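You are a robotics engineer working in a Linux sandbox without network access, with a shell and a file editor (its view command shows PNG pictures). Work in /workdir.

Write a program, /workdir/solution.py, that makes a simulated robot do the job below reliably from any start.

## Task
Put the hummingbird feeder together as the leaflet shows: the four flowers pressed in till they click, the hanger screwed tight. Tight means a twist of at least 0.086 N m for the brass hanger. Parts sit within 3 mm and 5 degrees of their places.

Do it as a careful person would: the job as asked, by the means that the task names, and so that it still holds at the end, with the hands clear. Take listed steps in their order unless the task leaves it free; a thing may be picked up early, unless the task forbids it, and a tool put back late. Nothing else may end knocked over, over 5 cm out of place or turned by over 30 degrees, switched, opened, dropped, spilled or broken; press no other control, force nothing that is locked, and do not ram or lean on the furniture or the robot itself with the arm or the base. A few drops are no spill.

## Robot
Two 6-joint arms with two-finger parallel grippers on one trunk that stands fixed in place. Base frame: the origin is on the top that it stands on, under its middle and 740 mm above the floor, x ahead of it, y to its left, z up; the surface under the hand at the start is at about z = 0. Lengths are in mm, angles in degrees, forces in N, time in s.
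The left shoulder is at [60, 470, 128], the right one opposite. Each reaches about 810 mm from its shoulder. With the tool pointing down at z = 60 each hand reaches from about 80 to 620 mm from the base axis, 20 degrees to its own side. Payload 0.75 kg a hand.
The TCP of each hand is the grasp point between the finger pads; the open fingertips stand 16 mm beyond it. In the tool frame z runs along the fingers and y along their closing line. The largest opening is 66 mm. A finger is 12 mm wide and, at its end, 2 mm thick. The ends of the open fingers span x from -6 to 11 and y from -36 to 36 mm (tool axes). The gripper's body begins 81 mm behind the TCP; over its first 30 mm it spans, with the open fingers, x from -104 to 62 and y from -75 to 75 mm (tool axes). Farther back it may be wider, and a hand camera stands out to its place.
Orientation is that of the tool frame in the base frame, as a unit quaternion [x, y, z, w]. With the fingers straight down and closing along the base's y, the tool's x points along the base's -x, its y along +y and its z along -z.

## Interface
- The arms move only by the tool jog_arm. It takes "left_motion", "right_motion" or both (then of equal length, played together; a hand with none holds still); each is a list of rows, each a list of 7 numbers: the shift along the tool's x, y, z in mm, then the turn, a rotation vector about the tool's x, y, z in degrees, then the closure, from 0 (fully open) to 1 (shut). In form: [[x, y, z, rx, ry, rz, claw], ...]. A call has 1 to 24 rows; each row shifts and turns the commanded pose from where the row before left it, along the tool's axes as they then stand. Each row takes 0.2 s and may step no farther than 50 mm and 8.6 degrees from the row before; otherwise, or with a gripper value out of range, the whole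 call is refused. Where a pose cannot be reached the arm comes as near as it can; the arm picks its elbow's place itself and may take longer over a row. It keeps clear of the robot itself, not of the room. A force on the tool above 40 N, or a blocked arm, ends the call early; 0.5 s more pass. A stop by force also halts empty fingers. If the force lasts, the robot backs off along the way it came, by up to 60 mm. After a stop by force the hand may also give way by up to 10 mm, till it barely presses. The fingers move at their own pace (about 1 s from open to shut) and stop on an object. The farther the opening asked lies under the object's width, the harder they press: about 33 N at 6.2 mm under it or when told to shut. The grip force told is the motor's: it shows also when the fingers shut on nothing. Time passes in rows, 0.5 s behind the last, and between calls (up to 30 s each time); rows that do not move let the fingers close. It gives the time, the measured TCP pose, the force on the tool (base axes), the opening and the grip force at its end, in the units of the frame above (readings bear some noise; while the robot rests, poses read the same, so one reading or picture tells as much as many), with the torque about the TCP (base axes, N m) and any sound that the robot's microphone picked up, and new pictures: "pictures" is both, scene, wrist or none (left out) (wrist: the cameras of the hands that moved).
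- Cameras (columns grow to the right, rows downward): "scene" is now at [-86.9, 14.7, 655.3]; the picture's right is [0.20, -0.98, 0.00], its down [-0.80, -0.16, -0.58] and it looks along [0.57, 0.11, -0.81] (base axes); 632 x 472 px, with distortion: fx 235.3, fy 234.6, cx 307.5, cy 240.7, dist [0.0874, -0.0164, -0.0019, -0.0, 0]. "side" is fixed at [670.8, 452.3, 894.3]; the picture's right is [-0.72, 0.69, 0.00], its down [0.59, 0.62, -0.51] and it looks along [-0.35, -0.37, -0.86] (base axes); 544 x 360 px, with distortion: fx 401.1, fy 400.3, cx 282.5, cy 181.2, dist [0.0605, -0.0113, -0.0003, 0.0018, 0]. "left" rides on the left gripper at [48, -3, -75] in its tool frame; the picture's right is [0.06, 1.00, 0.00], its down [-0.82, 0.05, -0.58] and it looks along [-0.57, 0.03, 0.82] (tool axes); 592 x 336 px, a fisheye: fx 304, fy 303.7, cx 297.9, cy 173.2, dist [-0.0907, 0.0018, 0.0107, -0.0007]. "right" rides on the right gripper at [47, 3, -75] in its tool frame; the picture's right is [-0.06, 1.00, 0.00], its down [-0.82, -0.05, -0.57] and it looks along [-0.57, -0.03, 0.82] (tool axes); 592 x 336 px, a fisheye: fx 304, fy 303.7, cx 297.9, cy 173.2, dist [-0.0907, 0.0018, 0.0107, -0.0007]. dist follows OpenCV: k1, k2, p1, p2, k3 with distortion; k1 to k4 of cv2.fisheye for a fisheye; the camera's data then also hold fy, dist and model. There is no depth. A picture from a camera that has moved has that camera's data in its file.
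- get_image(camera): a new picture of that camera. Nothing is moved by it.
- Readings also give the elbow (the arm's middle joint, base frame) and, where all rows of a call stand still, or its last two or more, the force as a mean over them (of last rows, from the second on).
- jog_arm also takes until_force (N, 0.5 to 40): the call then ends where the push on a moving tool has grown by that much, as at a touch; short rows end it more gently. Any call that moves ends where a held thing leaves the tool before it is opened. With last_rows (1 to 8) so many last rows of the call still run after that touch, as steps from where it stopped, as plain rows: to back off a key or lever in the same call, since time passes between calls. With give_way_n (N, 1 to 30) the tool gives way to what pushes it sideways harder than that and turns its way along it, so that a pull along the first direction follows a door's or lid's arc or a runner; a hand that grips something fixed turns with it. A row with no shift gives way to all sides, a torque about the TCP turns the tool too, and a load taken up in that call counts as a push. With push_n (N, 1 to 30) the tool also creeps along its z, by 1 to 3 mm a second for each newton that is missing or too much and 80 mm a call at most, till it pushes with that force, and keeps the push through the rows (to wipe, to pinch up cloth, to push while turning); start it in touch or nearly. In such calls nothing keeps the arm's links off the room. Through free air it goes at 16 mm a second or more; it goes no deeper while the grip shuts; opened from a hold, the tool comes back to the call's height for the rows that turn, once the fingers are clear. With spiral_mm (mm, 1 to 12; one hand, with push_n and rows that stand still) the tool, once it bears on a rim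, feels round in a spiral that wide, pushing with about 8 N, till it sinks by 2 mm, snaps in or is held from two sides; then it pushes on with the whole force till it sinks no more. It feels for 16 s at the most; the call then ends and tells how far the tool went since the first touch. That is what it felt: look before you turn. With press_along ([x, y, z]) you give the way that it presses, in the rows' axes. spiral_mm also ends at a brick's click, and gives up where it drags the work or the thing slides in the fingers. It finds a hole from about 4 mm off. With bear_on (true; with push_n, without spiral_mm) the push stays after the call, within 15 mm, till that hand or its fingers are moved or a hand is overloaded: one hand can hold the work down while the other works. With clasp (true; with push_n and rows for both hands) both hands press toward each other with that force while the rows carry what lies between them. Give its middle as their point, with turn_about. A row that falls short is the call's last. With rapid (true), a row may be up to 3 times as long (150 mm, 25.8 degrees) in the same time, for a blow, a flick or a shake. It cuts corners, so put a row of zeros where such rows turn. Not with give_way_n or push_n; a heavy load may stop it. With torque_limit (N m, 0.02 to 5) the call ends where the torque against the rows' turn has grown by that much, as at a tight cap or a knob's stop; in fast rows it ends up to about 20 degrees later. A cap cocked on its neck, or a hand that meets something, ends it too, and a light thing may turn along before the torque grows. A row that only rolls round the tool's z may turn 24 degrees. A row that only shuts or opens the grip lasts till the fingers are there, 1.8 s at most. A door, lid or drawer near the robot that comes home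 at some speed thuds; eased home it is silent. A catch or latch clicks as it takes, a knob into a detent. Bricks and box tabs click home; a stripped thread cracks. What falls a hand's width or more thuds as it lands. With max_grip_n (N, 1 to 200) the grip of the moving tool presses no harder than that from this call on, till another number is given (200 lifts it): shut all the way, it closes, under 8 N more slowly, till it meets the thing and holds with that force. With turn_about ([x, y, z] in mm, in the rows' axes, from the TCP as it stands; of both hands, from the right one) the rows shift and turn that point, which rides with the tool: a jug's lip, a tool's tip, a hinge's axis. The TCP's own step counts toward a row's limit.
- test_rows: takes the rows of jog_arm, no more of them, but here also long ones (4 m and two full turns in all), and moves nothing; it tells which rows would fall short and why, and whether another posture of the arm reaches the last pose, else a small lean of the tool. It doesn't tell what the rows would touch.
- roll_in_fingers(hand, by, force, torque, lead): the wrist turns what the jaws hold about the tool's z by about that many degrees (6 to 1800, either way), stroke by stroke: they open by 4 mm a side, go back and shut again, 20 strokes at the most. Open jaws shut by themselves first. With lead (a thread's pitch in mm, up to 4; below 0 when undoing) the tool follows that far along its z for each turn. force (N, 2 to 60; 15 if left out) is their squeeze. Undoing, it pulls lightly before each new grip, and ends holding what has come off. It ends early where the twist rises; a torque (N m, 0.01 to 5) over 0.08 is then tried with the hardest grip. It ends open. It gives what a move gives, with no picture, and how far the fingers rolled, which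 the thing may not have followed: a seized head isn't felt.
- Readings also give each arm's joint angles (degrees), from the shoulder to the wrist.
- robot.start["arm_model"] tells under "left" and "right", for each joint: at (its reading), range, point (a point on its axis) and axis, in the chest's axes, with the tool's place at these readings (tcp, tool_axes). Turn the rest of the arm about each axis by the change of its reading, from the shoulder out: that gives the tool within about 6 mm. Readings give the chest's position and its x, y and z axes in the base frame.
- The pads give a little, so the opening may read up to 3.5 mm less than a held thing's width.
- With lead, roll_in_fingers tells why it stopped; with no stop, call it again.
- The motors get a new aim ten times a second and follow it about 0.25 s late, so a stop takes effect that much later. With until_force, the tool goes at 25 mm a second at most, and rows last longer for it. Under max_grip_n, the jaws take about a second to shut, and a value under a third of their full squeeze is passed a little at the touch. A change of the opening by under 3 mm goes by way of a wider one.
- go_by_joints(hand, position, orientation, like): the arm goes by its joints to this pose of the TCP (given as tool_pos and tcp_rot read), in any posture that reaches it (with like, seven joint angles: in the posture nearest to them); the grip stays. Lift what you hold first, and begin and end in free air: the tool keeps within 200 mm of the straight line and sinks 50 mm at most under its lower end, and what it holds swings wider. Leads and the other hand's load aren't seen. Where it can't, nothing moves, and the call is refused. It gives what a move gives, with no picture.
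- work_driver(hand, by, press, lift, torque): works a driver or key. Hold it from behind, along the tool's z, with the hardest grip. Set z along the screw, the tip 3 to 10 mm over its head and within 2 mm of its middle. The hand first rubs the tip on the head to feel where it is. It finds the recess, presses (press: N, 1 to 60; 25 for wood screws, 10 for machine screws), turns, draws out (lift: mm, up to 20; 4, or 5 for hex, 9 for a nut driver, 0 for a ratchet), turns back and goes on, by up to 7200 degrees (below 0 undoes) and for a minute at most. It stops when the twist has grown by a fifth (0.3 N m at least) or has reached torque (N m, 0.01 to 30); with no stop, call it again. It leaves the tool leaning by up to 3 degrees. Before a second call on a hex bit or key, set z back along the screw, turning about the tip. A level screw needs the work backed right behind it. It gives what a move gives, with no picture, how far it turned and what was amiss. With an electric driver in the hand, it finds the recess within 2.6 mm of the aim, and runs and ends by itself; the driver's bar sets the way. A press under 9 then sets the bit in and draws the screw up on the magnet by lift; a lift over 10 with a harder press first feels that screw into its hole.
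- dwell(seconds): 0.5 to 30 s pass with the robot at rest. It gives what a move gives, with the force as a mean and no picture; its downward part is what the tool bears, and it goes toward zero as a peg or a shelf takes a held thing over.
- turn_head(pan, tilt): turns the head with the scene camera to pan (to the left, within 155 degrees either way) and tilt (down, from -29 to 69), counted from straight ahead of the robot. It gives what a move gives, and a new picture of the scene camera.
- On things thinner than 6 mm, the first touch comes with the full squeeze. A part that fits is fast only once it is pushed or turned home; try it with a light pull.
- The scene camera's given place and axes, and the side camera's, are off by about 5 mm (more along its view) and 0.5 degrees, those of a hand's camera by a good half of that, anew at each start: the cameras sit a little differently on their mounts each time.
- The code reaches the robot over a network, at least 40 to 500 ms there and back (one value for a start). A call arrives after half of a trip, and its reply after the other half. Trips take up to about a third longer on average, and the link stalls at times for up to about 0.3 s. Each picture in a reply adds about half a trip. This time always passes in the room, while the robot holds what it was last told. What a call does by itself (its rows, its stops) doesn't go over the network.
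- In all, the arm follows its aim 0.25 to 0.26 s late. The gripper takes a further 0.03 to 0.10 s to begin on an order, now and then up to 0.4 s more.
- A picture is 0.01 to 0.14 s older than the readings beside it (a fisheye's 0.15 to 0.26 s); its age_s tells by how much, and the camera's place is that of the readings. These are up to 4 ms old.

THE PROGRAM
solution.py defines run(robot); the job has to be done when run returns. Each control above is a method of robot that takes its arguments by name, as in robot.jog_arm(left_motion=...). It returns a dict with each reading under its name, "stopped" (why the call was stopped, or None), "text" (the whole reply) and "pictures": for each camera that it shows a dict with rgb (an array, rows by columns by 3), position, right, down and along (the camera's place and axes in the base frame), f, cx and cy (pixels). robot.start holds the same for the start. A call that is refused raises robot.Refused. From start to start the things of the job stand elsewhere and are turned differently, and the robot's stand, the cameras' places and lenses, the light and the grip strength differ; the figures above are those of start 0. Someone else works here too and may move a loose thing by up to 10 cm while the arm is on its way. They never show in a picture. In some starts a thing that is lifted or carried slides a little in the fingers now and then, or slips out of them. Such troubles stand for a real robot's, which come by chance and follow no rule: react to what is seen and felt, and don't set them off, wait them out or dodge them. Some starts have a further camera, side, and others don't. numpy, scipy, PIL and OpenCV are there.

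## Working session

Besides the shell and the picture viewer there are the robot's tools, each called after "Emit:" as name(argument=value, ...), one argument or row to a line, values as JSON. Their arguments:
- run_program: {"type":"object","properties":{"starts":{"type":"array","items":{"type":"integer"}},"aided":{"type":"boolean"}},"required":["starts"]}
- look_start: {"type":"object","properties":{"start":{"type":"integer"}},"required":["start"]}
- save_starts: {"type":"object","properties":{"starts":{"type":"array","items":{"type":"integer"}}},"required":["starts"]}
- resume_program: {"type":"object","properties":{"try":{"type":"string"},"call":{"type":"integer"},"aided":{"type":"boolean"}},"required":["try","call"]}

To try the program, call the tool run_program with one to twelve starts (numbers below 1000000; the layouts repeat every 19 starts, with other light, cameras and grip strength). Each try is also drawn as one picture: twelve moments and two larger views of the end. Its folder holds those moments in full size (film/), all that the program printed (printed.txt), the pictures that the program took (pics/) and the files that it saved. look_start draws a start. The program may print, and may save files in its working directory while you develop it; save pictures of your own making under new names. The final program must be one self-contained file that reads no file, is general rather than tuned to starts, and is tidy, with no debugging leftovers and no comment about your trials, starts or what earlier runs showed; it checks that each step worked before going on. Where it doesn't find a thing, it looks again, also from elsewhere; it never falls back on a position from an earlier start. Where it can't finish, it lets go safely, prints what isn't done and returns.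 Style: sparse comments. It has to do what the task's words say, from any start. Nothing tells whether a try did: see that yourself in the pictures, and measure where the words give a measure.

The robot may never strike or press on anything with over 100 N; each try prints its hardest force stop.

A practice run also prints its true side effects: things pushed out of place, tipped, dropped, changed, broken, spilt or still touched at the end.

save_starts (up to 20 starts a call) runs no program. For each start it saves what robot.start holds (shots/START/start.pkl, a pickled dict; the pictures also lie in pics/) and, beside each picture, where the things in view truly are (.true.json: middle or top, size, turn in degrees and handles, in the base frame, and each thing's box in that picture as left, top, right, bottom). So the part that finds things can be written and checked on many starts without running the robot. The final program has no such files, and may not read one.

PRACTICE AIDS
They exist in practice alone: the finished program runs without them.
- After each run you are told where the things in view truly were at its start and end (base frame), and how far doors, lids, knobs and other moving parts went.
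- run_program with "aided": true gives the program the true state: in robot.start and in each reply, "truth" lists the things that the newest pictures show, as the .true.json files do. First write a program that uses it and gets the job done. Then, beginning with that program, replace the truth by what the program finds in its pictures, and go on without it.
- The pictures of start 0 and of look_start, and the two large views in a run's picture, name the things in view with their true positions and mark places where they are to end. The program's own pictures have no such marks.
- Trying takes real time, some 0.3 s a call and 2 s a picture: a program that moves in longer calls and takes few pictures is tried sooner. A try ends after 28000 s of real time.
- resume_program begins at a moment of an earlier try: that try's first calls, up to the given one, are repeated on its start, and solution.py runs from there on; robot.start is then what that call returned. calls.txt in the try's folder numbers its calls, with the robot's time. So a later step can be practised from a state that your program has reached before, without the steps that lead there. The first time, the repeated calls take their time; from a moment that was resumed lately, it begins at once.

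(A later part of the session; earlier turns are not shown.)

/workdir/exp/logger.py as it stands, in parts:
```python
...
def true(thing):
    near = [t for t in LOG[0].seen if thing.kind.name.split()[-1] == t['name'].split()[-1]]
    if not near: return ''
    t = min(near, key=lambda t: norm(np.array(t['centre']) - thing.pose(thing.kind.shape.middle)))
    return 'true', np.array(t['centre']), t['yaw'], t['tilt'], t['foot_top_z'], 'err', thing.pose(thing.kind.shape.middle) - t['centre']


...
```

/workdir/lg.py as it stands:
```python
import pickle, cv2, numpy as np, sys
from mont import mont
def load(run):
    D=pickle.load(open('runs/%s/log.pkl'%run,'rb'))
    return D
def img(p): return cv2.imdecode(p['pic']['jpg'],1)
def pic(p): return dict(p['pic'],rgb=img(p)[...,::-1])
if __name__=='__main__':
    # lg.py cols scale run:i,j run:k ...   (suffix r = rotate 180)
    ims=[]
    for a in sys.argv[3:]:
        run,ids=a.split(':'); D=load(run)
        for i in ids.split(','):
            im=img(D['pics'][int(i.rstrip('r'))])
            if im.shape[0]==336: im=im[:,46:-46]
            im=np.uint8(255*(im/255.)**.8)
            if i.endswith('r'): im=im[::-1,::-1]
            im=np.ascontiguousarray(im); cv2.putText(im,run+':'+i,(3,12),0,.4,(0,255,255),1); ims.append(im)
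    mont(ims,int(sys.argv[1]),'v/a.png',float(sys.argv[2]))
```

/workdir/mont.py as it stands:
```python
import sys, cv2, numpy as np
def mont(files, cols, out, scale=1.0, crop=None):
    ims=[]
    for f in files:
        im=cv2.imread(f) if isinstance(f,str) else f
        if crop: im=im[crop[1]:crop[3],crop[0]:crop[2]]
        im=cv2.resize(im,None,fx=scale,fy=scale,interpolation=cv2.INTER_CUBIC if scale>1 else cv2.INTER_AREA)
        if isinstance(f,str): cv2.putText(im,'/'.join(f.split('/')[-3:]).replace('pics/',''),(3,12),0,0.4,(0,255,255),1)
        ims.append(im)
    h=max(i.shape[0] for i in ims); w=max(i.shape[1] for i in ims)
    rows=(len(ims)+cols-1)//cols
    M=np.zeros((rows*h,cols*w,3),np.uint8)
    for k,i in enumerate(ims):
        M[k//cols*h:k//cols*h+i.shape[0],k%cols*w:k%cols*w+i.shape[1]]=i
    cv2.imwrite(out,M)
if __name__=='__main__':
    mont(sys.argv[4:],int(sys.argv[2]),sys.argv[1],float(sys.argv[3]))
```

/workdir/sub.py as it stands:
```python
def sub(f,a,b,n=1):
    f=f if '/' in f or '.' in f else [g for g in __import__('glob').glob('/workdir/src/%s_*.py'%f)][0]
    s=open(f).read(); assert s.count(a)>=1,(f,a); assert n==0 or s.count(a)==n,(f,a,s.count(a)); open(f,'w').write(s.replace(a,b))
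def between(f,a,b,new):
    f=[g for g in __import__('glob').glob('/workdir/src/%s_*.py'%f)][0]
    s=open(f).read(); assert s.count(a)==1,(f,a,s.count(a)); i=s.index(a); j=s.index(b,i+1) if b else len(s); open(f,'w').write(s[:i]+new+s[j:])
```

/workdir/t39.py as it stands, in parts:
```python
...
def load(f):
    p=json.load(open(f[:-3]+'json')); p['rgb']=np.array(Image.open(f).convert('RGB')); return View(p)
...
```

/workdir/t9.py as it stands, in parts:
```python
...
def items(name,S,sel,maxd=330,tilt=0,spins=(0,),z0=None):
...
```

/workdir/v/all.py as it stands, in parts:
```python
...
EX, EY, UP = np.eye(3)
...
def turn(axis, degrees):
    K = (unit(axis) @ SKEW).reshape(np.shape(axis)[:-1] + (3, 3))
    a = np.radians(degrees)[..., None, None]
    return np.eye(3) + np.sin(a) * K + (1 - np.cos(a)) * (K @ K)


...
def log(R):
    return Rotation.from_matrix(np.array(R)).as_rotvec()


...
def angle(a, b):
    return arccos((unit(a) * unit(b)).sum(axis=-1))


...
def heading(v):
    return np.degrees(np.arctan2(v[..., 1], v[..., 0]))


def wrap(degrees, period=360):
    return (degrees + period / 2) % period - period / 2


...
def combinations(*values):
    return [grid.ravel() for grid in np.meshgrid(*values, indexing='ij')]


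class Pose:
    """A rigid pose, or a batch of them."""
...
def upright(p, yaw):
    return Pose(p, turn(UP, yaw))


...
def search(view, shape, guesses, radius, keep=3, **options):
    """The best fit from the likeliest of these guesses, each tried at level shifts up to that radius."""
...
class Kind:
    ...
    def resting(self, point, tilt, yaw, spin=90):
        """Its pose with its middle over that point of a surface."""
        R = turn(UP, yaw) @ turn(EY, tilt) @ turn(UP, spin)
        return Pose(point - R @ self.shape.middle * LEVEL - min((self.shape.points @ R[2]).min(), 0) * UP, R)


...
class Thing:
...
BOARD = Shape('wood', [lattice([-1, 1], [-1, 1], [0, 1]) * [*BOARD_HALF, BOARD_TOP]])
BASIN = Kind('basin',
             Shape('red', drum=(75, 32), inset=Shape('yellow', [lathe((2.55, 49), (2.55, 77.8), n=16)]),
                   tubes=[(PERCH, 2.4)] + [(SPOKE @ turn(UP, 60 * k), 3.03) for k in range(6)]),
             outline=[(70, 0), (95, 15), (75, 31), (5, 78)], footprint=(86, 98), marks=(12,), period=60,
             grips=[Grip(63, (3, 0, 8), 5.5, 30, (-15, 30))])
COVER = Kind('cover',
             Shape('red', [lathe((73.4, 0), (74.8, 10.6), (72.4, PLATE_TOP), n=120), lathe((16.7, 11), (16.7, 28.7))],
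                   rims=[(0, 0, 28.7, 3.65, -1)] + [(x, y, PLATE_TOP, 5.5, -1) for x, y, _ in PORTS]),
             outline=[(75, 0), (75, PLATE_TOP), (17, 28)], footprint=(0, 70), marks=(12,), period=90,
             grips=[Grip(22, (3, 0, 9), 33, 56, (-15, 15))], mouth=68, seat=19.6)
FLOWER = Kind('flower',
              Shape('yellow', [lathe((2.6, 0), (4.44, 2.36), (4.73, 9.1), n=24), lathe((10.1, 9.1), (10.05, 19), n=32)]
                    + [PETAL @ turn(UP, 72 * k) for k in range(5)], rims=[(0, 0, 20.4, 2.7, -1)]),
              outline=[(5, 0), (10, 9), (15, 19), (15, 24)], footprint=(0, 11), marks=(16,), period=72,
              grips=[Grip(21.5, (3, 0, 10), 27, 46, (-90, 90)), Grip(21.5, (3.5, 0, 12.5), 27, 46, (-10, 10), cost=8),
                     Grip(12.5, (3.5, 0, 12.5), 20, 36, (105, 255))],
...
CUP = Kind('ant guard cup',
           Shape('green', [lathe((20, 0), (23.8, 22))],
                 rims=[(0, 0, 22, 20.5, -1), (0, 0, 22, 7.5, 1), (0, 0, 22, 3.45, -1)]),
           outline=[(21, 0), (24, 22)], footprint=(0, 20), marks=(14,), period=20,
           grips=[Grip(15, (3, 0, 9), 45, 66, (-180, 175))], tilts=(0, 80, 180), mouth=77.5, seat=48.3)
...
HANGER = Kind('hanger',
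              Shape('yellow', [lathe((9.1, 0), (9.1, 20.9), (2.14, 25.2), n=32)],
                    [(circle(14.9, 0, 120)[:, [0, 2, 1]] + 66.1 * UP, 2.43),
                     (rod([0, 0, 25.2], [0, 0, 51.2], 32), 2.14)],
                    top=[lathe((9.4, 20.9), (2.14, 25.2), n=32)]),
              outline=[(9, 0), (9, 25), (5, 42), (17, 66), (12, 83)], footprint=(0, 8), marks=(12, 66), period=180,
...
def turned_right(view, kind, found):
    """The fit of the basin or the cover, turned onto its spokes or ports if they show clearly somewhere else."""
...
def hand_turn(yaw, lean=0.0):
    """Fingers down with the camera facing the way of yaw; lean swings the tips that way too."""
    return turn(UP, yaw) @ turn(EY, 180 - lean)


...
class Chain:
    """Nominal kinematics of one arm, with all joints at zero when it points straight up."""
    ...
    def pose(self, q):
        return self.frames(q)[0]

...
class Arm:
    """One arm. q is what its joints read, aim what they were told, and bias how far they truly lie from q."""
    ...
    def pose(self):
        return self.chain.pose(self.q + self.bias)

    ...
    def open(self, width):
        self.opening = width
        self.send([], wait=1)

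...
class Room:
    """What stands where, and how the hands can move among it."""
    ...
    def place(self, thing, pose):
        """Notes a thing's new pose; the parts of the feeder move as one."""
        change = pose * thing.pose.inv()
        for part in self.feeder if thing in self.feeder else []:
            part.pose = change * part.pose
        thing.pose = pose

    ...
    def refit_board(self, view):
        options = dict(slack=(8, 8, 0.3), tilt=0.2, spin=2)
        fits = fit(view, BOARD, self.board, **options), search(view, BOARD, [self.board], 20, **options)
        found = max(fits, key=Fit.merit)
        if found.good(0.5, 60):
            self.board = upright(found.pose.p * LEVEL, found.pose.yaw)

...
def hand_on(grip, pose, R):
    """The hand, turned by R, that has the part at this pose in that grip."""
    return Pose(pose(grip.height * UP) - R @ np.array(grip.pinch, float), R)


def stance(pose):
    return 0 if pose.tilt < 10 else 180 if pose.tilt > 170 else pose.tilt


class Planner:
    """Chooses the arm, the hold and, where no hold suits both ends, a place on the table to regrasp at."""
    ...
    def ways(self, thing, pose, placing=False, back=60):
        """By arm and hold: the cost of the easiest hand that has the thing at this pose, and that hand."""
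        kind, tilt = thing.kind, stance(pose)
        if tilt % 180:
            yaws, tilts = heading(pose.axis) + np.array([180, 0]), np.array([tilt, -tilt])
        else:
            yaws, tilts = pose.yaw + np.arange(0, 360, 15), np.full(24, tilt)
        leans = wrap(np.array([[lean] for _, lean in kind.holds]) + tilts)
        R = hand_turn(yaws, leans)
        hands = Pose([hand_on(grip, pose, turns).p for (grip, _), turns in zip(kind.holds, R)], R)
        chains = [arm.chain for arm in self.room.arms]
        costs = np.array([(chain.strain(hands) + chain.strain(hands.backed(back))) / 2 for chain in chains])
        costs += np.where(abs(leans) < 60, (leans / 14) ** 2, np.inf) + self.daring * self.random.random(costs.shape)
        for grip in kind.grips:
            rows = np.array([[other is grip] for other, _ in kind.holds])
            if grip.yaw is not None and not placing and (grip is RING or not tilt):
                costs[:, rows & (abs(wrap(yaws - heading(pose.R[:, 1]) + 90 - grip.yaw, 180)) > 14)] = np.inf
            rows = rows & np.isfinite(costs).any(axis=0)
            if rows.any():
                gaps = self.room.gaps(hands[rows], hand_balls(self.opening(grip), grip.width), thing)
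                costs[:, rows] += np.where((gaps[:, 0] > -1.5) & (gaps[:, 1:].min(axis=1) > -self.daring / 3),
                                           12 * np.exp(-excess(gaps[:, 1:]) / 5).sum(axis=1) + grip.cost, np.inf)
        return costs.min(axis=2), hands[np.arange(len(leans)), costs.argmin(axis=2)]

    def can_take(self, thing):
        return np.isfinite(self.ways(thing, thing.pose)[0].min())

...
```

```bash
cd /workdir && cat > t50.py <<'E'
# dev: how many ways are there to take each part of each saved start, from the true poses
from dev import *
def arms_of(start):
    arms=[]
    for side in ('left','right'):
        a=Arm.__new__(Arm); a.side=side; a.chain=Chain(start['arm_model'][side],np.array(start['chest position'])); arms.append(a)
    return arms
for s in sorted(int(d.split('/')[1]) for d in glob.glob('shots/*')):
    st=pickle.load(open('shots/%d/start.pkl'%s,'rb')); arms=arms_of(st)
    T={}
    for f in glob.glob('shots/%d/**/*.true.json'%s,recursive=True):
        d=json.load(open(f))
        for t in (d if isinstance(d,list) else d.get('things',d)): T[t['name'],tuple(t['centre'])]=t
    print(s,s%19,arms[0].chain.shoulder,arms[1].chain.shoulder,round(arms[0].chain.upper),round(arms[0].chain.fore),round(arms[0].chain.hand),[(t['name'].split()[-1],t['centre'][:2],t['yaw'],t['tilt']) for t in T.values() if t['tilt']>10 and 'leaflet' not in t['name']])
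E
python t50.py; ls runs | sed 's/_start/ /' | awk '{ if ($2%19==15) print }'
```

```text
0 0 [ 60.1 469.9 128.1] [  60.1 -470.1  128.1] 306 300 200 []
1 1 [ 60. 470. 128.] [  60. -470.  128.] 306 300 200 []
2 2 [ 60.  470.1 127.8] [  60.  -469.9  127.8] 306 300 200 [('flower', [248.0, -258.0], -168.0, 180)]
3 3 [ 59.7 469.9 127.9] [  59.7 -470.1  127.9] 306 300 200 []
4 4 [ 59.9 470.1 128. ] [  59.9 -469.9  128. ] 306 300 200 [('hanger', [321.0, -431.0], -8.0, 96)]
5 5 [ 60.  469.9 127.8] [  60.  -470.1  127.8] 306 300 200 [('flower', [238.0, -177.0], 126.0, 180)]
6 6 [ 60.  469.9 128. ] [  60.  -470.1  128. ] 306 300 200 []
7 7 [ 60.1 469.9 128.2] [  60.1 -470.1  128.2] 306 300 200 []
8 8 [ 60.  470.1 128. ] [  60.  -469.9  128. ] 306 300 200 []
9 9 [ 60.  470.  127.9] [  60.  -470.   127.9] 306 300 200 []
10 10 [ 59.9 469.9 128. ] [  59.9 -470.1  128. ] 306 300 200 [('flower', [291.0, -66.0], 11.0, 75)]
11 11 [ 60.  470.  127.9] [  60.  -470.   127.9] 306 300 200 []
12 12 [ 60.1 470.  128. ] [  60.1 -470.   128. ] 306 300 200 []
13 13 [ 60.1 470.1 128. ] [  60.1 -469.9  128. ] 306 300 200 [('flower', [301.0, -316.0], 151.0, 74)]
14 14 [ 59.8 469.9 127.9] [  59.8 -470.1  127.9] 306 300 200 []
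15 15 [ 60.  469.9 128. ] [  60.  -470.1  128. ] 306 300 200 [('flower', [555.0, -47.0], 31.0, 74)]
16 16 [ 59.9 470.1 127.9] [  59.9 -469.9  127.9] 306 300 200 [('hanger', [204.0, -259.0], 124.0, 96)]
17 17 [ 60.1 470.2 127.9] [  60.1 -469.8  127.9] 306 300 200 []
18 18 [ 59.9 470.2 128. ] [  59.9 -469.8  128. ] 306 300 200 []
19 0 [ 60.  470.  128.1] [  60.  -470.   128.1] 306 300 200 []
21 2 [ 59.9 470.  128.1] [  59.9 -470.   128.1] 306 300 200 [('flower', [248.0, -258.0], -168.0, 180)]
23 4 [ 60.1 470.1 128. ] [  60.1 -469.9  128. ] 306 300 200 [('hanger', [321.0, -431.0], -8.0, 96)]
24 5 [ 60. 470. 128.] [  60. -470.  128.] 306 300 200 [('flower', [238.0, -177.0], 126.0, 180)]
29 10 [ 60.  470.4 128. ] [  60.  -469.6  128. ] 306 300 200 [('flower', [291.0, -66.0], 11.0, 75)]
32 13 [ 60.1 470.  128. ] [  60.1 -470.   128. ] 306 300 200 [('flower', [301.0, -316.0], 151.0, 74)]
35 16 [ 60.  469.9 128. ] [  60.  -470.1  128. ] 306 300 200 [('hanger', [204.0, -259.0], 124.0, 96)]
37 18 [ 60.  470.  128.1] [  60.  -470.   128.1] 306 300 200 []
40 2 [ 60.1 470.  128. ] [  60.1 -470.   128. ] 306 300 200 [('flower', [248.0, -258.0], -168.0, 180)]
1000 12 [ 59.9 470.1 127.7] [  59.9 -469.9  127.7] 306 300 200 []
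54321 0 [ 60.2 469.8 128. ] [  60.2 -470.2  128. ] 306 300 200 []
999999 10 [ 60.  470.1 128.1] [  60.  -469.9  128.1] 306 300 200 [('flower', [291.0, -66.0], 11.0, 75)]
012 34
015 110
019 3017
020 3036
```

```bash
cd /workdir && for r in 019_start3017 015_start110; do echo == $r; grep -n -E "advance|SETBACK|forget|register -> flower|plan ->|close_on|set_down|mount |>>|find_board" runs/$r/notes.txt | cut -c1-200 | grep -n -E "find_board|t7[0-9]|SETBACK|False|grip12" ; done; cat mock.py | head -150
```

```text
== 019_start3017
2:8:[7 11s p2]    find_board -> board <469.5 -124.2 0.0 y95 t0.0>
5:59:[34 56s p15]    register -> flower<544.5 -34.0 6.8 y7 t75.2> (true [555. -47.  11.] 31.00 74 (-11.00 33.00) err [-2.2  4.2 -1.7])
36:328:[196 303s p77]  plan -> 0 (grip12 115) <379.8 133.3 18.3 y120 t100.0> <390.6 139.6 29.2 y-150 t165.0> False
37:336:[202 314s p80]  close_on left flower<540.5 -36.6 7.9 y-115 t73.6>
38:341:[205 318s p81]  plan -> 0 (grip12 110) <379.8 133.3 18.3 y120 t100.0> <391.6 140.1 29.1 y-150 t170.0> False
42:358:[216 342s p84]    register -> flower<375.4 126.6 5.2 y160 t74.6> (true [381. 139.  11.] 43.00 75 (-9.00 31.00) err [-5.7 -0.4 -3. ])
44:369:[223 354s p87]  close_on left flower<374.5 128.2 8.4 y161 t75.5>
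45:374:[226 357s p88]  plan -> 0 (grip22 -45) <390.7 128.2 7.4 y180 t74.0> <390.7 150.1 21.8 y90 t151.0> False
46:375:[226 357s p88]  set_down left <390.7 128.2 7.4 y180 t74.0> <390.7 150.1 21.8 y90 t151.0>
47:384:[233 369s p89]   forget flower<389.9 127.7 7.4 y161 t74.0>
49:391:[237 378s p91]    register -> flower<391.1 126.9 4.6 y160 t73.6> (true [396. 139.  11.] 44.00 75 (-9.00 31.00) err [-5.3 -0.2 -3.5])
51:401:[243 388s p94]  close_on left flower<389.9 128.1 8.0 y161 t75.0>
== 015_start110
2:8:[7 10s p2]    find_board -> board <462.9 -111.3 -0.0 y94 t0.0>
6:61:[36 56s p16]    register -> flower<544.1 -34.7 6.6 y2 t74.7> (true [555. -47.  11.] 31.00 74 (-11.00 33.00) err [-2.7  3.5 -1.8])
36:315:[179 279s p71]  plan -> 0 (grip12 115) <379.8 133.3 18.3 y120 t100.0> <390.6 139.6 29.2 y-150 t165.0> False
37:323:[185 290s p74]  close_on left flower<539.8 -37.1 7.9 y21 t73.0>
38:328:[188 293s p75]  plan -> 0 (grip12 110) <379.8 133.3 18.3 y120 t100.0> <391.6 140.1 29.1 y-150 t170.0> False
42:345:[199 316s p78]    register -> flower<373.4 135.6 6.5 y-7 t71.8> (true [390. 138.  11.] 94.00 74 (-12.00 34.00) err [-5.2  1.1 -1.3])
44:357:[207 330s p81]  close_on left flower<373.2 135.4 7.8 y-53 t72.6>
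# dev: crude kinematic stand-in for the robot, to shake out the job's logic
from dev import *
import os
MODE=os.environ.get('MODE','')
COL={BASIN:(190,50,50),COVER:(170,35,35),FLOWER:(215,180,50),CUP:(30,100,50),HANGER:(160,130,55)}
class Mock:
    class Refused(Exception): pass
    def __init__(s,n,slip=0,shove=0):
        s.rng=np.random.default_rng(n); st=pickle.load(open('shots/%d/start.pkl'%(n%19),'rb')); s.st=st; s.slip,s.shove=slip,shove
        T=json.load(open(glob.glob('shots/%d/pics/*scene.true.json'%(n%19))[0]))['things']; s.things=[]; s.leaf=Pose([690,200,0],turn(UP,-90)); s.clock=0; s.calls=s.npics=0
        for t in T:
            nm=t['name'].split()[-1]; c=np.array(t['centre'])*LEVEL
            if nm=='board': s.board=upright(c,t['yaw'])
            elif nm=='leaflet': s.leaf=upright(c,t['yaw'])
            elif nm in KINDS:
                k=KINDS[nm]; tilt=min(k.tilts,key=lambda x:abs(x-t['tilt'])); s.things.append(Thing(k,k.resting(c+(16 if t['foot_top_z'][0]>10 else 0)*UP,tilt,t['yaw']-(79 if 0<tilt<90 else 90))))
        s.basin=[t for t in s.things if t.kind is BASIN][0]; s.on=[s.basin]; s.turned=0
        s.A={}
        for h in ('left','right'):
            a=Arm.__new__(Arm); a.side=h; a.chain=Chain(st['arm_model'][h],np.array(st['chest position'])); a.read(st)
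            a.mount=a.chain.pose(a.q).inv()*View(st['pictures'][h]).pose; a.bias=s.rng.normal(size=6)*BIAS_SPREAD*.8; a.aim=a.q+a.chain.sag(a.q)*1.1; a.cmd=a.chain.pose(a.aim); a.play=np.zeros(6); a.held=None; a.opening=66; a.twist=0; a.force=0
            a.cam=a.mount.moved(np.r_[s.rng.normal(size=3)*1.5,s.rng.normal(size=3)*.003]); s.A[h]=a
        s.room=Room(list(s.A.values())); s.room.board=s.board; s.room.loose=s.things
        L=s.leaf.inv()(lattice(XS,YS,0)); s.room.tall=np.float32(norm(excess(abs(L[:,:2]),np.array([210,96])))).reshape(len(XS),len(YS))+8
        s.start=dict(s.reply(),arm_model=st['arm_model'],pictures={h:s.picture(h) for h in s.A}); s.start['chest position']=st['chest position']; s.bad=set()
    def reply(s,stopped=None,text='',heard=None):
        r=dict(stopped=stopped,text=text,clock=s.clock,heard=heard); s.calls+=1
        for h,a in s.A.items():
            P=a.chain.pose(a.q); r.update({h+'_tool_pos':P.p.round(1),h+'_tcp_rot':Rotation.from_matrix(P.R).as_quat().round(3),h+'_joint angles':np.insert(a.q,2,0).round(1),h+'_grip_width':a.width,h+'_torque':np.array([0,0,a.twist+s.rng.normal()*.03]),h+'_wrist_force':np.array([0,0,a.force])})
        return r
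    def picture(s,h):
        s.npics+=1; p=dict(s.st['pictures'][h]); v=View(p)
        if h=='scene':
            R=turn(EY,55)@np.array([[0,0,1],[-1,0,0],[0,-1,0.]]); told=Pose([-87,0,655],R); v.pose=told.moved(np.array([3,-4,3,.005,-.004,.003]))
        else: a=s.A[h]; told=(a.chain.pose(a.q)*a.mount).shifted([1.2,-1,.6]); v.pose=a.pose*a.cam
        H,W=v.hidden.shape; im=np.zeros((H*2,W*2,3),np.uint8); im[:]=(140,155,175); items=[]
        def px(X): return np.int32(np.clip(v.project(X)*2+.5,-4000,4000)*8)
        def poly(X,c):
            if (v.pose.inv()(X)[:,2]>5).all(): cv2.fillConvexPoly(im,cv2.convexHull(px(X)),c,8,3)
        if h=='scene':
            for i in range(14):
                for j in range(9): poly(s.leaf([[-210+30*(i+u),-96+10*(j+w),30*(j+w)] for u in (0,1) for w in (0,1)]),[(230,230,220),(170,40,40),(215,180,50)][(i+2*j)%3])
        poly(s.board(BOARD.points),(190,140,95))
        def key(t): return (t not in s.on[:2] and not (t.kind in (BASIN,COVER) and t.pose.p[2]<5), t.kind is not BASIN, t.pose.p[2]>40, -norm(t.pose.p-v.pose.p))
        def shape(S,P,c):
            for hull in S.hulls: poly(P(hull),(45,70,45) if S.shows_top_only(P.inv()(v.pose.p)) else c)
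            for hull in S.top or []: poly(P(hull),c)
            for line,r in S.tubes:
                X=P(line); side=unit(np.cross(np.gradient(X,axis=0),X-v.pose.p))*r
                for k in range(0,len(X)-1,3): k2=min(k+3,len(X)-1); poly(np.array([X[k]+side[k],X[k]-side[k],X[k2]+side[k2],X[k2]-side[k2]]),c)
            if (P.inv()(v.pose.p))[2]>25:
                for x,y,z,r,o in S.rims: poly(P(circle(r,z)+[x,y,0]),c if o>0 else tuple(int(u*.55) for u in c))
        for t in sorted(s.things,key=key):
            S=t.kind.shape; shape(S,t.pose,COL[t.kind])
            if S.drum: poly(t.pose(lathe((73,0),(73,30))),(215,220,230))
            if t is s.on[-1 if len(s.on)<2 else 1]: poly(s.basin.pose(BASIN.shape.inset.points),COL[HANGER])
        for a in s.A.values(): shape(fingers(a.width),a.pose,(25,25,28))
        im=cv2.GaussianBlur(cv2.resize(im,(W,H),interpolation=cv2.INTER_AREA),(0,0),.6)+s.rng.normal(size=(H,W,1))
        p.update(rgb=np.uint8(np.clip(im,0,255)),position=told.p,right=told.R[:,0].round(4),down=told.R[:,1].round(4),along=told.R[:,2].round(4)); s.lastpic=p['rgb']; return p
    def get_image(s,camera): s.clock+=.4; return dict(pictures={camera:s.picture(camera)})
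    def turn_head(s,pan,tilt): s.clock+=1; return dict(s.reply(),pictures={'scene':s.picture('scene')})
    def go_by_joints(s,hand,position,orientation,like):
        a=s.A[hand]; a.cmd=Pose(position,Rotation.from_quat(orientation).as_matrix()); s.step(a,a.chain.joints(a.cmd)); s.clock+=2; return s.reply()
    def put(s,t,P):
        D=P*t.pose.inv()
        for u in (s.on[1:] if t is s.basin else []): u.pose=D*u.pose
        t.pose=P
    def mouth(s,t):
        k=t.kind
        if k is BASIN or (k is FLOWER and len(s.on)<2): return None,0
        pts=s.on[1].pose(PORTS) if k is FLOWER else s.basin.pose.p[None]; d=norm((pts-t.pose.p)*LEVEL); return pts[np.argmin(d)]*LEVEL,d.min()
    def step(s,a,aim):
        a.play=np.clip(a.play+aim-a.aim,-a.chain.band(aim)*1.15,a.chain.band(aim)*1.15); moved=abs(aim-a.aim)>1e-3; a.aim=aim
        a.q=aim-a.play-a.chain.sag(aim)*1.1; a.force=0; t=a.held; heard=None; a.wob=getattr(a,'wob',np.zeros(6))
        if moved.any(): a.wob=np.where(moved,s.rng.normal(size=6)*.04,a.wob); a.wob[4]=s.rng.normal()*.15
        a.q=a.q+a.wob
        if t:
            old=t.pose; s.put(t,a.pose*a.in_hand); m,d=s.mouth(t); k=t.kind; shift=np.zeros(3); inside=t in s.on[1:] or (m is not None and norm((old.p-m)*LEVEL)<3 and old.p[2]<k.mouth-.3)
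            low=t.pose(k.shape.points)[:,2].min(); floor=t.pose.p[2]-low
            if m is not None and (d<14 or inside):
                if inside or d<(2.4 if k is FLOWER else 1.0):
                    floor=k.seat if k is not HANGER else max(70.3,74.3-s.turned/400)
                    if t.pose.p[2]<k.mouth-.3: shift=(m-t.pose.p)*LEVEL
                else: floor=k.mouth
            shift[2]=max(-9*(t in s.on[1:] and k in (HANGER,FLOWER)),floor-t.pose.p[2]); ax=[0,1,2] if shift[:2].any() and shift[2] else [0,1] if shift[:2].any() else [2]
            if shift.any():
                Jp=a.chain.jacobian(a.q+a.bias,t.pose.p)[ax]; F=np.zeros(3); F[ax]=np.linalg.solve(Jp/STIFFNESS@Jp.T,shift[ax]); a.force=F[2]
                a.q=a.q+F[ax]@Jp/STIFFNESS; s.put(t,a.pose*a.in_hand)
            if k is FLOWER and inside and a.force>6 and t not in s.on and not getattr(t,'stiff',0):
                if 'noclick' in MODE and s.rng.random()<.3: t.stiff=1; print('   NO CLICK')
                else:
                    s.on.append(t); heard='snap'
                    if 'deaf' in MODE and s.rng.random()<.25: heard=None; print('   UNHEARD')
            if k is HANGER and inside:
                s.turned=max(0,s.turned-wrap(t.pose.yaw-old.yaw)); a.twist=.08+np.clip((s.turned-1600)*.0085,0,.25)
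                if s.turned>100 and t not in s.on: s.on.append(t)
        for u in s.things:
            if not t and 0<a.opening<12 and u.kind is FLOWER and len(s.on)>1 and s.mouth(u)[1]<2 and u.pose.p[2]<26:
                e=a.pose([3.7,0,16])-u.pose(23*UP)
                if norm(e[:2])<12 and e[2]<0:
                    if not hasattr(u,'stick'): u.stick=e*LEVEL
                    Jp=a.chain.jacobian(a.q+a.bias,a.pose([3.7,0,16]))[:3]; F=np.linalg.solve(Jp/STIFFNESS@Jp.T,u.stick-e); a.force=F[2]; a.q=a.q+F@Jp/STIFFNESS; e=u.stick
                elif e[2]>0 and norm(e[:2])<12: u.__dict__.pop('stick',0)
                if norm(e[:2])<7 and a.force>7 and u not in s.on: u.pose=upright(u.pose.p*LEVEL+23*UP,u.pose.yaw); s.on.append(u); heard='snap'; print('   PUSHED HOME')
        o=hand_balls(a.width); s.room.loose=[u for u in s.things if u is not t and not (t is s.basin and u in s.on) and not (norm(u.pose(u.kind.grips[0].height*UP)-a.pose.p)<45 and a.opening>0 and u.kind in (HANGER,BASIN,COVER,CUP))]
        if t and not (m is not None and (d<14 or inside)): o=np.vstack([o,balls(a.in_hand(lathe(*t.kind.outline,n=16)),-1)])
        g=np.r_[s.room.gaps(a.pose,o),s.room.gap_to_partner(a,a.pose,o)]; names=['table','leaflet','board','pole']+['base']*4+[u.kind.name for u in s.room.loose]+['partner']
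        if g.min()<-2 and (names[np.argmin(g)],s.calls//5) not in s.bad: s.bad.add((names[np.argmin(g)],s.calls//5)); print('   TOUCH',s.calls,a.side,names[np.argmin(g)],g.min().round(1),a.pose.p,t and t.kind.name)
        return heard
    def drop(s,a,tumble=False):
        a.play=np.clip(a.aim-a.chain.sag(a.aim)*1.1-a.q,-a.chain.band(a.aim)*1.15,a.chain.band(a.aim)*1.15); t,a.held=a.held,None; k=t.kind; m,d=s.mouth(t); P=t.pose
        if m is not None and d<2 and P.p[2]<k.mouth-1:
            t.pose=upright(m+(P.p[2] if k is HANGER else k.seat+(2 if k is FLOWER and t not in s.on else 0))*UP,P.yaw)
            if k in (COVER,CUP) and t not in s.on: s.on.append(t)
            return
        c=P(k.shape.middle)*LEVEL; tilt=0 if P.tilt<10 or len(k.tilts)==1 else 180 if P.tilt>125 and 180 in k.tilts else k.tilts[1]
        if tumble and len(k.tilts)>1: tilt=s.rng.choice(k.tilts); c=c+s.rng.normal(size=3)*LEVEL*20
        else: print('   put',k.name,'tilt %.0f low %.1f'%(P.tilt,P(k.shape.points)[:,2].min()),c)
        z=16 if s.room.from_board(c[None])[0]<0 else 32 if len(s.on)>1 and k is not BASIN and norm(c-s.basin.pose.p)<75 else 0
        s.put(t,k.resting(c+z*UP,tilt,(s.rng.random()*360 if tumble else heading(P.axis)) if tilt%180 else P.yaw-90))
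    def jog_arm(s,left_motion=None,right_motion=None):
        a=s.A['left' if left_motion else 'right']; rows=np.array(left_motion or right_motion); heard=None; json.dumps(left_motion or right_motion)
        assert 1<=len(rows)<=24 and (norm(rows[:,:3])<=50).all() and ((norm(rows[:,3:6])<=8.6)|((abs(rows[:,:5]).max(1)==0)&(abs(rows[:,5])<=24))).all() and 0<=rows[0,6]<=1,rows
        s.clock+=.8+.2*len(rows)
        for r in rows:
            o=66*(1-r[6])
            if o==0 and a.opening>0:
                a.width=0
                for t in sorted(s.things,key=lambda t:-t.kind.grips[0].width):
                    for g in t.kind.grips:
                        e=a.pose.inv()(t.pose(g.height*UP))-g.pinch; ax=(a.pose.inv()*t.pose).axis; lean=np.degrees(np.arctan2(-ax[0],-ax[2]))
                        if not a.held and abs(e[0])<4.5 and abs(e[1])<8 and abs(e[2])<4 and min(abs(wrap(lean-l)) for gg,l in t.kind.holds if gg is g)<8:
                            a.held=t; a.width=g.width; a.in_hand=(a.pose.inv()*t.pose).shifted(-e*EY)
                            if not (t.kind is HANGER and s.turned): print('   grasp',a.side,t.kind.name,e,'lean %.0f world %.0f'%(lean,angle(a.pose.axis,-UP)),'q',a.q.round())
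            elif o>0:
                if a.held and 'pop' in MODE:
                    u=a.held if a.held.kind is FLOWER else s.on[2] if a.held.kind is CUP and 'late' in MODE else None
                    if u in s.on and u.kind is FLOWER and s.rng.random()<(.3 if u is a.held else 1): s.on.remove(u); heard='pop'; print('   POP'); u.pose=u.pose.shifted(UP*(u is not a.held))
                if a.held: s.drop(a)
                a.width=o
            a.opening=o; a.cmd=a.cmd*Pose(r[:3],exp(np.radians(r[3:6]))); aim=a.chain.joints(a.cmd,a.aim[5])
            if not ((aim>a.chain.low-[0,0,2.9,0,0,0])&(aim<a.chain.high)).all(): a.cmd=a.chain.pose(a.aim); print('   LIMIT',aim); return s.reply(text='out of reach')
            heard=s.step(a,aim) or heard
            if a.held and a.held not in s.on[1:] and a.force==0 and r[:6].any() and s.rng.random()<s.slip:
                if s.rng.random()<.4: print('   SLIP OUT',a.held.kind.name); s.drop(a,True); a.width=0; return s.reply(stopped='the held thing left the tool')
                print('   SLIDE'); P=Pose([3,0,8]); a.in_hand=P*Pose(s.rng.normal(size=3)*[1.5,0,1.5],turn(EY,s.rng.normal()*6))*P.inv()*a.in_hand
            if s.shove and not a.held:
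                for t in s.things:
                    if t not in s.on[1:] and 70<norm(t.pose.p-a.pose.p)<150 and s.rng.random()<.01:
                        for _ in range(30):
```

```bash
cd /workdir && python - <<'E'
from sub import *
sub('e',"search(view, BOARD, [self.board], 20, **options)","search(view, BOARD, [self.board], 45, **options)")
sub('f',"""            yaws, tilts = heading(pose.axis) + np.array([180, 0]), np.array([tilt, -tilt])
        else:
            yaws, tilts = pose.yaw + np.arange(0, 360, 15), np.full(24, tilt)
        leans = wrap(np.array([[lean] for _, lean in kind.holds]) + tilts)
        R = hand_turn(yaws, leans)
""","""            sides, rolls = combinations([1, -1], 0 if placing else np.arange(-30, 31, 5))
            yaws, tilts = heading(pose.axis) + 90 + 90 * sides, tilt * sides
        else:
            yaws, tilts, rolls = pose.yaw + np.arange(0, 360, 15), np.full(24, tilt), np.zeros(24)
        leans = wrap(np.array([[lean] for _, lean in kind.holds]) + tilts)
        R = turn(pose.axis, rolls) @ hand_turn(yaws, leans)
""")
sub('f',"""        costs += np.where(abs(leans) < 60, (leans / 14) ** 2, np.inf) + self.daring * self.random.random(costs.shape)
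""","""        costs += np.where(abs(leans) < 60, (leans / 14) ** 2 + abs(rolls) / 1.5, np.inf)
        costs += self.daring * self.random.random(costs.shape)
""")
E
cat > t49.py <<'E'
from dev import *
d='runs/020_start3036'; L=pickle.load(open(d+'/log.pkl','rb'))
arms=[]
for side in ('left','right'):
    a=Arm.__new__(Arm); a.side=side; a.chain=Chain(L['start']['arm_model'][side],np.array(L['start']['chest position'])); arms.append(a)
room=Room(arms)
P=Planner(room); f=Thing(FLOWER,Pose(**[x for x in L['pics'][99]['fits'] if x[0]=='flower'][0][1])); room.loose=[f]; print(f.pose.p,heading(f.pose.axis))
for b in (upright([461,-117,0],95),None):
    room.board=b
    for dar in (0,6,15):
        P.daring=dar; c,h=P.ways(f,f.pose); print(b and b.p,dar,[(int(k),FLOWER.holds[i][0].height,FLOWER.holds[i][1],round(c[k,i]),round(90-angle(h[k,i].R[:,1],UP))) for k,i in zip(*np.nonzero(np.isfinite(c)))])
E
python t49.py
```

```text
[543.41 -34.39   6.42] -48.39567455116367
[ 461. -117.    0.] 0 [(0, 12.5, 110, 19, 0), (0, 12.5, 115, 21, 0), (0, 12.5, 120, 25, 0), (0, 12.5, 125, 36, -10)]
[ 461. -117.    0.] 6 [(0, 12.5, 110, 20, 0), (0, 12.5, 115, 21, 0), (0, 12.5, 120, 26, -5), (0, 12.5, 125, 35, -10), (1, 21.5, -80, 25, -19), (1, 21.5, -75, 25, -19), (1, 21.5, -70, 28, -19), (1, 21.5, 70, 22, 19), (1, 21.5, 75, 21, 19)]
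[ 461. -117.    0.] 15 [(0, 12.5, 110, 15, 0), (0, 12.5, 115, 19, 0), (0, 12.5, 120, 32, -10), (0, 12.5, 125, 45, -10), (1, 21.5, -90, 32, -19), (1, 21.5, -85, 31, -19), (1, 21.5, -80, 23, -19), (1, 21.5, -75, 24, -19), (1, 21.5, -70, 30, -19), (1, 21.5, 70, 23, 19), (1, 21.5, 75, 24, 19), (1, 21.5, 80, 32, 19), (1, 21.5, 85, 37, 19), (1, 21.5, 90, 28, 19), (1, 12.5, 105, 42, 19)]
None 0 [(0, 12.5, 110, 9, 0), (0, 12.5, 115, 10, 0), (0, 12.5, 120, 14, 0), (0, 12.5, 125, 25, -10)]
None 6 [(0, 12.5, 110, 10, 0), (0, 12.5, 115, 11, 0), (0, 12.5, 120, 19, 0), (0, 12.5, 125, 31, -10), (1, 21.5, -80, 21, -19), (1, 21.5, -75, 21, -19), (1, 21.5, -70, 20, -19), (1, 21.5, 70, 19, 19), (1, 21.5, 75, 21, 19)]
None 15 [(0, 12.5, 110, 11, 0), (0, 12.5, 115, 20, -10), (0, 12.5, 120, 20, 0), (0, 12.5, 125, 37, -10), (1, 21.5, -90, 24, -19), (1, 21.5, -85, 31, -19), (1, 21.5, -80, 21, -19), (1, 21.5, -75, 30, -19), (1, 21.5, -70, 24, -19), (1, 21.5, 70, 25, 19), (1, 21.5, 75, 20, 19), (1, 21.5, 80, 17, 19), (1, 21.5, 85, 27, 19), (1, 21.5, 90, 18, 19), (1, 12.5, 105, 25, 19)]
```

```bash
cd /workdir && python - <<'E'
from sub import *
between('g',"        pose, line = turned_right(view, thing.kind, found).pose, None\n","        return hand_on(arm.grip, pose, turn(UP, spin) @ hand.R)\n","""        pose, spin = turned_right(view, thing.kind, found).pose, 0
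        if stance(pose) % 180 and stance(thing.pose) % 180:
            spin = heading(pose.axis) - heading(thing.pose.axis)
        elif arm.grip.yaw is not None:
            spin = wrap(heading(pose.R[:, 1]) + arm.grip.yaw - heading(hand.R[:, 1]), 180)
        self.room.place(thing, upright(pose.p, pose.yaw) if thing.kind is BASIN else pose)
""")
E
cat sub.py; grep -n -A26 "def retarget" src/g_job.py
cat > t51.py <<'E'
# dev: share of headings at which a part can be taken, by place
from dev import *
st=pickle.load(open('shots/0/start.pkl','rb')); arms=[]
for side in ('left','right'):
    a=Arm.__new__(Arm); a.side=side; a.chain=Chain(st['arm_model'][side],np.array(st['chest position'])); arms.append(a)
room=Room(arms); P=Planner(room)
for kind,tilt in ((FLOWER,0),(FLOWER,74),(FLOWER,180),(HANGER,0),(HANGER,96),(CUP,0),(CUP,180),(CUP,80),(COVER,0),(BASIN,0)):
  print(kind.name,tilt)
  for x in (500,550,580,610,640,670):
    row=[]
    for y in (0,-50,-100,-200,-300):
        out=[]
        for dar in (0,15):
            P.daring=dar; n=0
            for yaw in range(0,360,20):
                t=Thing(kind,kind.resting(np.array([x,y,0.]),tilt,yaw)); room.loose=[t]; n+=P.can_take(t)
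            out.append('%2d'%n)
        row.append('/'.join(out))
    print('   ',x,row)
E
python t51.py
```

```text
def sub(f,a,b,n=1):
    f=f if '/' in f or '.' in f else [g for g in __import__('glob').glob('/workdir/src/%s_*.py'%f)][0]
    s=open(f).read(); assert s.count(a)>=1,(f,a); assert n==0 or s.count(a)==n,(f,a,s.count(a)); open(f,'w').write(s.replace(a,b))
def between(f,a,b,new):
    f=[g for g in __import__('glob').glob('/workdir/src/%s_*.py'%f)][0]
    s=open(f).read(); assert s.count(a)==1,(f,a,s.count(a)); i=s.index(a); j=s.index(b,i+1) if b else len(s); open(f,'w').write(s[:i]+new+s[j:])
155:    def retarget(self, arm, thing, hand, may_hide=False):
156-        """Looks at the thing again, and gives the hand's pose for where it is now. Up close the fingers may hide it."""
157-        if thing.kind is HANGER and self.room.started(thing):
158-            self.follow_feeder(arm, thing)
159-            return hand_on(RING, thing.pose, hand.R)
160-        view, z = self.room.isolate(arm.look(), thing), thing.pose.p[2]
161-        heights = self.room.supports(thing.pose.p, 15) if thing.kind is HANGER and not stance(thing.pose) else []
162-        propped = z > 19 or min(abs(thing.pose.tilt - tilt) for tilt in thing.kind.tilts) > 6
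163-        fits = [locate(view, thing, 25, (height - z) * UP, slack=(15, 15, 6), tilt=5 if propped else 1.5, yaw=8)
164-                for height in [height for height in heights if abs(height - z) < 20] or [z]]
165-        found = max(fits, key=lambda found: found.share)
166-        if not (found.good(0.5) or found.good(0.4, 100)) or norm((found.pose.p - thing.pose.p) * LEVEL) > 22:
167-            if may_hide:
168-                return hand
169-            self.finder.forget(thing)
170-            raise Setback(f'the {thing.kind.name} is not where it was')
171-        pose, spin = turned_right(view, thing.kind, found).pose, 0
172-        if stance(pose) % 180 and stance(thing.pose) % 180:
173-            spin = heading(pose.axis) - heading(thing.pose.axis)
174-        elif arm.grip.yaw is not None:
175-            spin = wrap(heading(pose.R[:, 1]) + arm.grip.yaw - heading(hand.R[:, 1]), 180)
176-        self.room.place(thing, upright(pose.p, pose.yaw) if thing.kind is BASIN else pose)
177-        return hand_on(arm.grip, pose, turn(UP, spin) @ hand.R)
178-
179-    def close_on(self, arm, thing):
180-        arm.open(0)
181-        arm.in_hand = squeezed(arm.grip, arm.pose.inv() * thing.pose)
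flower 0
    500 ['18/18', '18/18', '18/18', '18/18', '18/18']
    550 ['18/18', '18/18', '18/18', '18/18', '18/18']
    580 ['18/18', '18/18', '18/18', '18/18', '18/18']
    610 ['18/18', '18/18', '18/18', '18/18', '18/18']
    640 ['18/18', '18/18', '18/18', '18/18', '18/18']
    670 [' 0/ 0', '18/18', '18/18', '18/18', '18/18']
flower 74
    500 ['18/18', '18/18', '18/18', '18/18', '18/18']
    550 ['18/18', '18/18', '18/18', '18/18', '18/18']
    580 ['18/18', '18/18', '18/18', '18/18', '18/18']
    610 ['18/18', '14/16', '15/18', '18/18', '18/18']
    640 ['12/12', '11/11', '13/14', '18/18', '18/18']
    670 [' 0/ 0', ' 6/ 6', '10/11', '15/18', '18/18']
flower 180
    500 ['18/18', '18/18', '18/18', '18/18', '18/18']
    550 ['18/18', '18/18', '18/18', '18/18', '18/18']
    580 ['18/18', '18/18', '18/18', '18/18', '18/18']
    610 ['18/18', '18/18', '18/18', '18/18', '18/18']
    640 ['18/18', '18/18', '18/18', '18/18', '18/18']
    670 [' 0/ 0', '18/18', '18/18', '18/18', '18/18']
hanger 0
    500 ['18/18', '16/16', '16/16', '18/18', '18/18']
    550 ['18/18', '16/16', '16/16', '18/18', '18/18']
    580 ['14/14', '14/14', '16/16', '16/16', '18/18']
    610 [' 8/ 8', '10/10', '18/18', '16/16', '16/16']
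    640 [' 8/ 8', ' 6/ 6', '10/10', '18/18', '16/16']
    670 [' 0/ 0', ' 4/ 4', ' 8/ 8', '16/16', '16/16']
hanger 96
    500 ['18/18', '18/18', '18/18', '18/18', '18/18']
    550 ['18/18', '18/18', '18/18', '18/18', '18/18']
    580 ['17/18', '14/18', '18/18', '18/18', '18/18']
    610 ['10/12', '10/10', '12/18', '18/18', '18/18']
    640 [' 2/ 2', ' 7/ 8', '10/12', '18/18', '18/18']
    670 [' 0/ 0', ' 2/ 2', ' 7/ 8', '12/18', '18/18']
ant guard cup 0
    500 ['18/18', '18/18', '18/18', '18/18', '18/18']
    550 ['18/18', '18/18', '18/18', '18/18', '18/18']
    580 ['18/18', '18/18', '18/18', '18/18', '18/18']
    610 ['18/18', '18/18', '18/18', '18/18', '18/18']
    640 ['18/18', '18/18', '18/18', '18/18', '18/18']
    670 [' 0/ 0', '18/18', '18/18', '18/18', '18/18']
ant guard cup 180
    500 ['18/18', '18/18', '18/18', '18/18', '18/18']
    550 ['18/18', '18/18', '18/18', '18/18', '18/18']
    580 ['18/18', '18/18', '18/18', '18/18', '18/18']
    610 [' 0/ 0', '18/18', '18/18', '18/18', '18/18']
    640 [' 0/ 0', ' 0/ 0', '18/18', '18/18', '18/18']
    670 [' 0/ 0', ' 0/ 0', ' 0/ 0', '18/18', '18/18']
ant guard cup 80
    500 ['18/18', '18/18', '18/18', '18/18', '18/18']
    550 ['18/18', '18/18', '18/18', '18/18', '18/18']
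    580 ['18/18', '18/18', '18/18', '18/18', '18/18']
    610 ['18/18', '18/18', '18/18', '18/18', '18/18']
    640 ['12/12', '11/13', '18/18', '18/18', '18/18']
    670 [' 0/ 0', ' 8/ 9', '12/13', '18/18', '18/18']
cover 0
    500 [' 0/ 0', '18/18', '18/18', '18/18', '18/18']
    550 [' 0/ 0', ' 0/ 0', '18/18', '18/18', '18/18']
    580 [' 0/ 0', ' 0/ 0', ' 6/ 6', '18/18', '18/18']
    610 [' 0/ 0', ' 0/ 0', ' 0/ 0', '18/18', '18/18']
    640 [' 0/ 0', ' 0/ 0', ' 0/ 0', ' 0/ 0', '18/18']
    670 [' 0/ 0', ' 0/ 0', ' 0/ 0', ' 0/ 0', '18/18']
basin 0
    500 ['18/18', '18/18', '18/18', '18/18', '18/18']
    550 ['18/18', '18/18', '18/18', '18/18', '18/18']
    580 [' 0/ 0', '18/18', '18/18', '18/18', '18/18']
    610 [' 0/ 0', ' 0/ 0', '18/18', '18/18', '18/18']
    640 [' 0/ 0', ' 0/ 0', ' 0/ 0', '18/18', '18/18']
    670 [' 0/ 0', ' 0/ 0', ' 0/ 0', '18/18', '18/18']
```

```bash
cd /workdir && python - <<'E'
import json,glob,collections
D=collections.defaultdict(list)
for s in range(19):
    T=json.load(open(glob.glob('shots/%d/pics/*scene.true.json'%s)[0]))['things']
    for t in T: D[t['name'].split()[-1]].append((int(t['centre'][0]),int(t['centre'][1]),int(t['centre'][2])))
for k,v in D.items(): print(k,sorted(v))
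E
```

```text
basin [(188, 85, 39), (218, 49, 39), (269, -67, 39), (270, 27, 39), (313, 139, 39), (351, 80, 39), (362, 161, 39), (364, 141, 39), (372, 87, 39), (379, 40, 39), (391, 4, 39), (391, 140, 39), (402, -95, 39), (402, 85, 39), (412, 108, 39), (422, 172, 39), (433, 145, 39), (440, 10, 39), (444, 166, 39)]
cover [(192, 300, 14), (256, 422, 14), (296, 356, 14), (296, 410, 14), (306, 442, 14), (311, 308, 14), (316, 280, 14), (333, 458, 14), (345, 431, 14), (356, 435, 14), (366, 266, 14), (366, 303, 14), (366, 336, 14), (380, 143, 14), (390, 398, 14), (413, 483, 14), (456, 388, 14), (491, 415, 14), (533, 336, 14)]
cup [(34, 245, 11), (106, 206, 11), (107, 106, 11), (108, 98, 11), (132, 141, 11), (143, 259, 11), (154, 179, 11), (156, 196, 11), (158, 284, 11), (160, 174, 11), (195, 213, 11), (195, 350, 11), (204, 234, 11), (211, 311, 11), (224, 36, 11), (229, 131, 11), (230, 251, 11), (256, 344, 11), (376, 285, 11)]
hanger [(86, -261, 42), (189, -114, 58), (204, -259, 7), (209, -300, 42), (222, -244, 42), (235, -156, 42), (237, -204, 58), (245, -99, 42), (263, -154, 42), (265, -272, 42), (277, -41, 42), (321, -431, 7), (382, -141, 58), (400, -278, 58), (408, -320, 42), (411, -219, 58), (485, -234, 58), (490, -255, 42), (492, -130, 58)]
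flower [(114, -92, 12), (127, -329, 12), (128, -64, 12), (129, -28, 12), (137, -300, 12), (150, -229, 12), (174, -216, 12), (174, -168, 12), (176, -215, 12), (196, 10, 12), (200, -162, 12), (211, -212, 12), (211, -140, 12), (211, -93, 12), (214, -115, 12), (238, -267, 12), (238, -177, 12), (240, -124, 12), (241, -183, 12), (248, -258, 12), (249, 30, 12), (251, -240, 12), (253, -342, 12), (262, -198, 12), (265, -308, 12), (266, -10, 12), (270, 10, 12), (279, -37, 12), (290, -525, 12), (291, -66, 11), (297, -4, 12), (301, -316, 11), (305, -188, 12), (305, -54, 12), (353, -30, 12), (356, 9, 12), (362, -145, 12), (364, -371, 12), (373, -383, 12), (383, -393, 12), (384, 0, 12), (389, 11, 12), (409, -61, 12), (420, -307, 12), (423, -194, 12), (428, -288, 12), (429, -167, 12), (442, -315, 12), (458, -152, 12), (460, -356, 12), (466, -219, 12), (479, -273, 12), (479, -129, 12), (480, -291, 12), (480, -183, 12), (481, -364, 12), (481, -51, 12), (487, -356, 12), (488, -372, 12), (491, -27, 12), (495, -237, 12), (496, -118, 12), (499, -267, 12), (499, -217, 12), (503, -161, 12), (504, -111, 12), (516, -50, 12), (521, -314, 12), (522, -113, 12), (530, -27, 12), (534, -28, 12), (536, -268, 12), (537, 72, 12), (547, -119, 12), (552, -35, 12), (555, -47, 11)]
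board [(188, -184, 14), (220, -330, 14), (283, -272, 14), (320, -330, 14), (320, -230, 14), (320, -230, 14), (351, -271, 14), (352, -197, 14), (370, -280, 14), (370, -280, 14), (370, -180, 14), (370, -180, 14), (370, -180, 14), (370, -180, 14), (370, -180, 14), (370, -180, 14), (429, -213, 14), (431, -217, 14), (466, -121, 14)]
leaflet [(532, 138, 133), (584, 268, 133), (618, -67, 133), (641, 309, 133), (643, 196, 133), (651, -5, 133), (666, 159, 133), (672, 231, 133), (675, 286, 133), (679, 279, 133), (679, 297, 133), (692, 228, 133), (702, 88, 133), (704, 168, 133), (705, 127, 133), (709, 126, 133), (712, 185, 133)]
jar [(570, 800, 59)]
```

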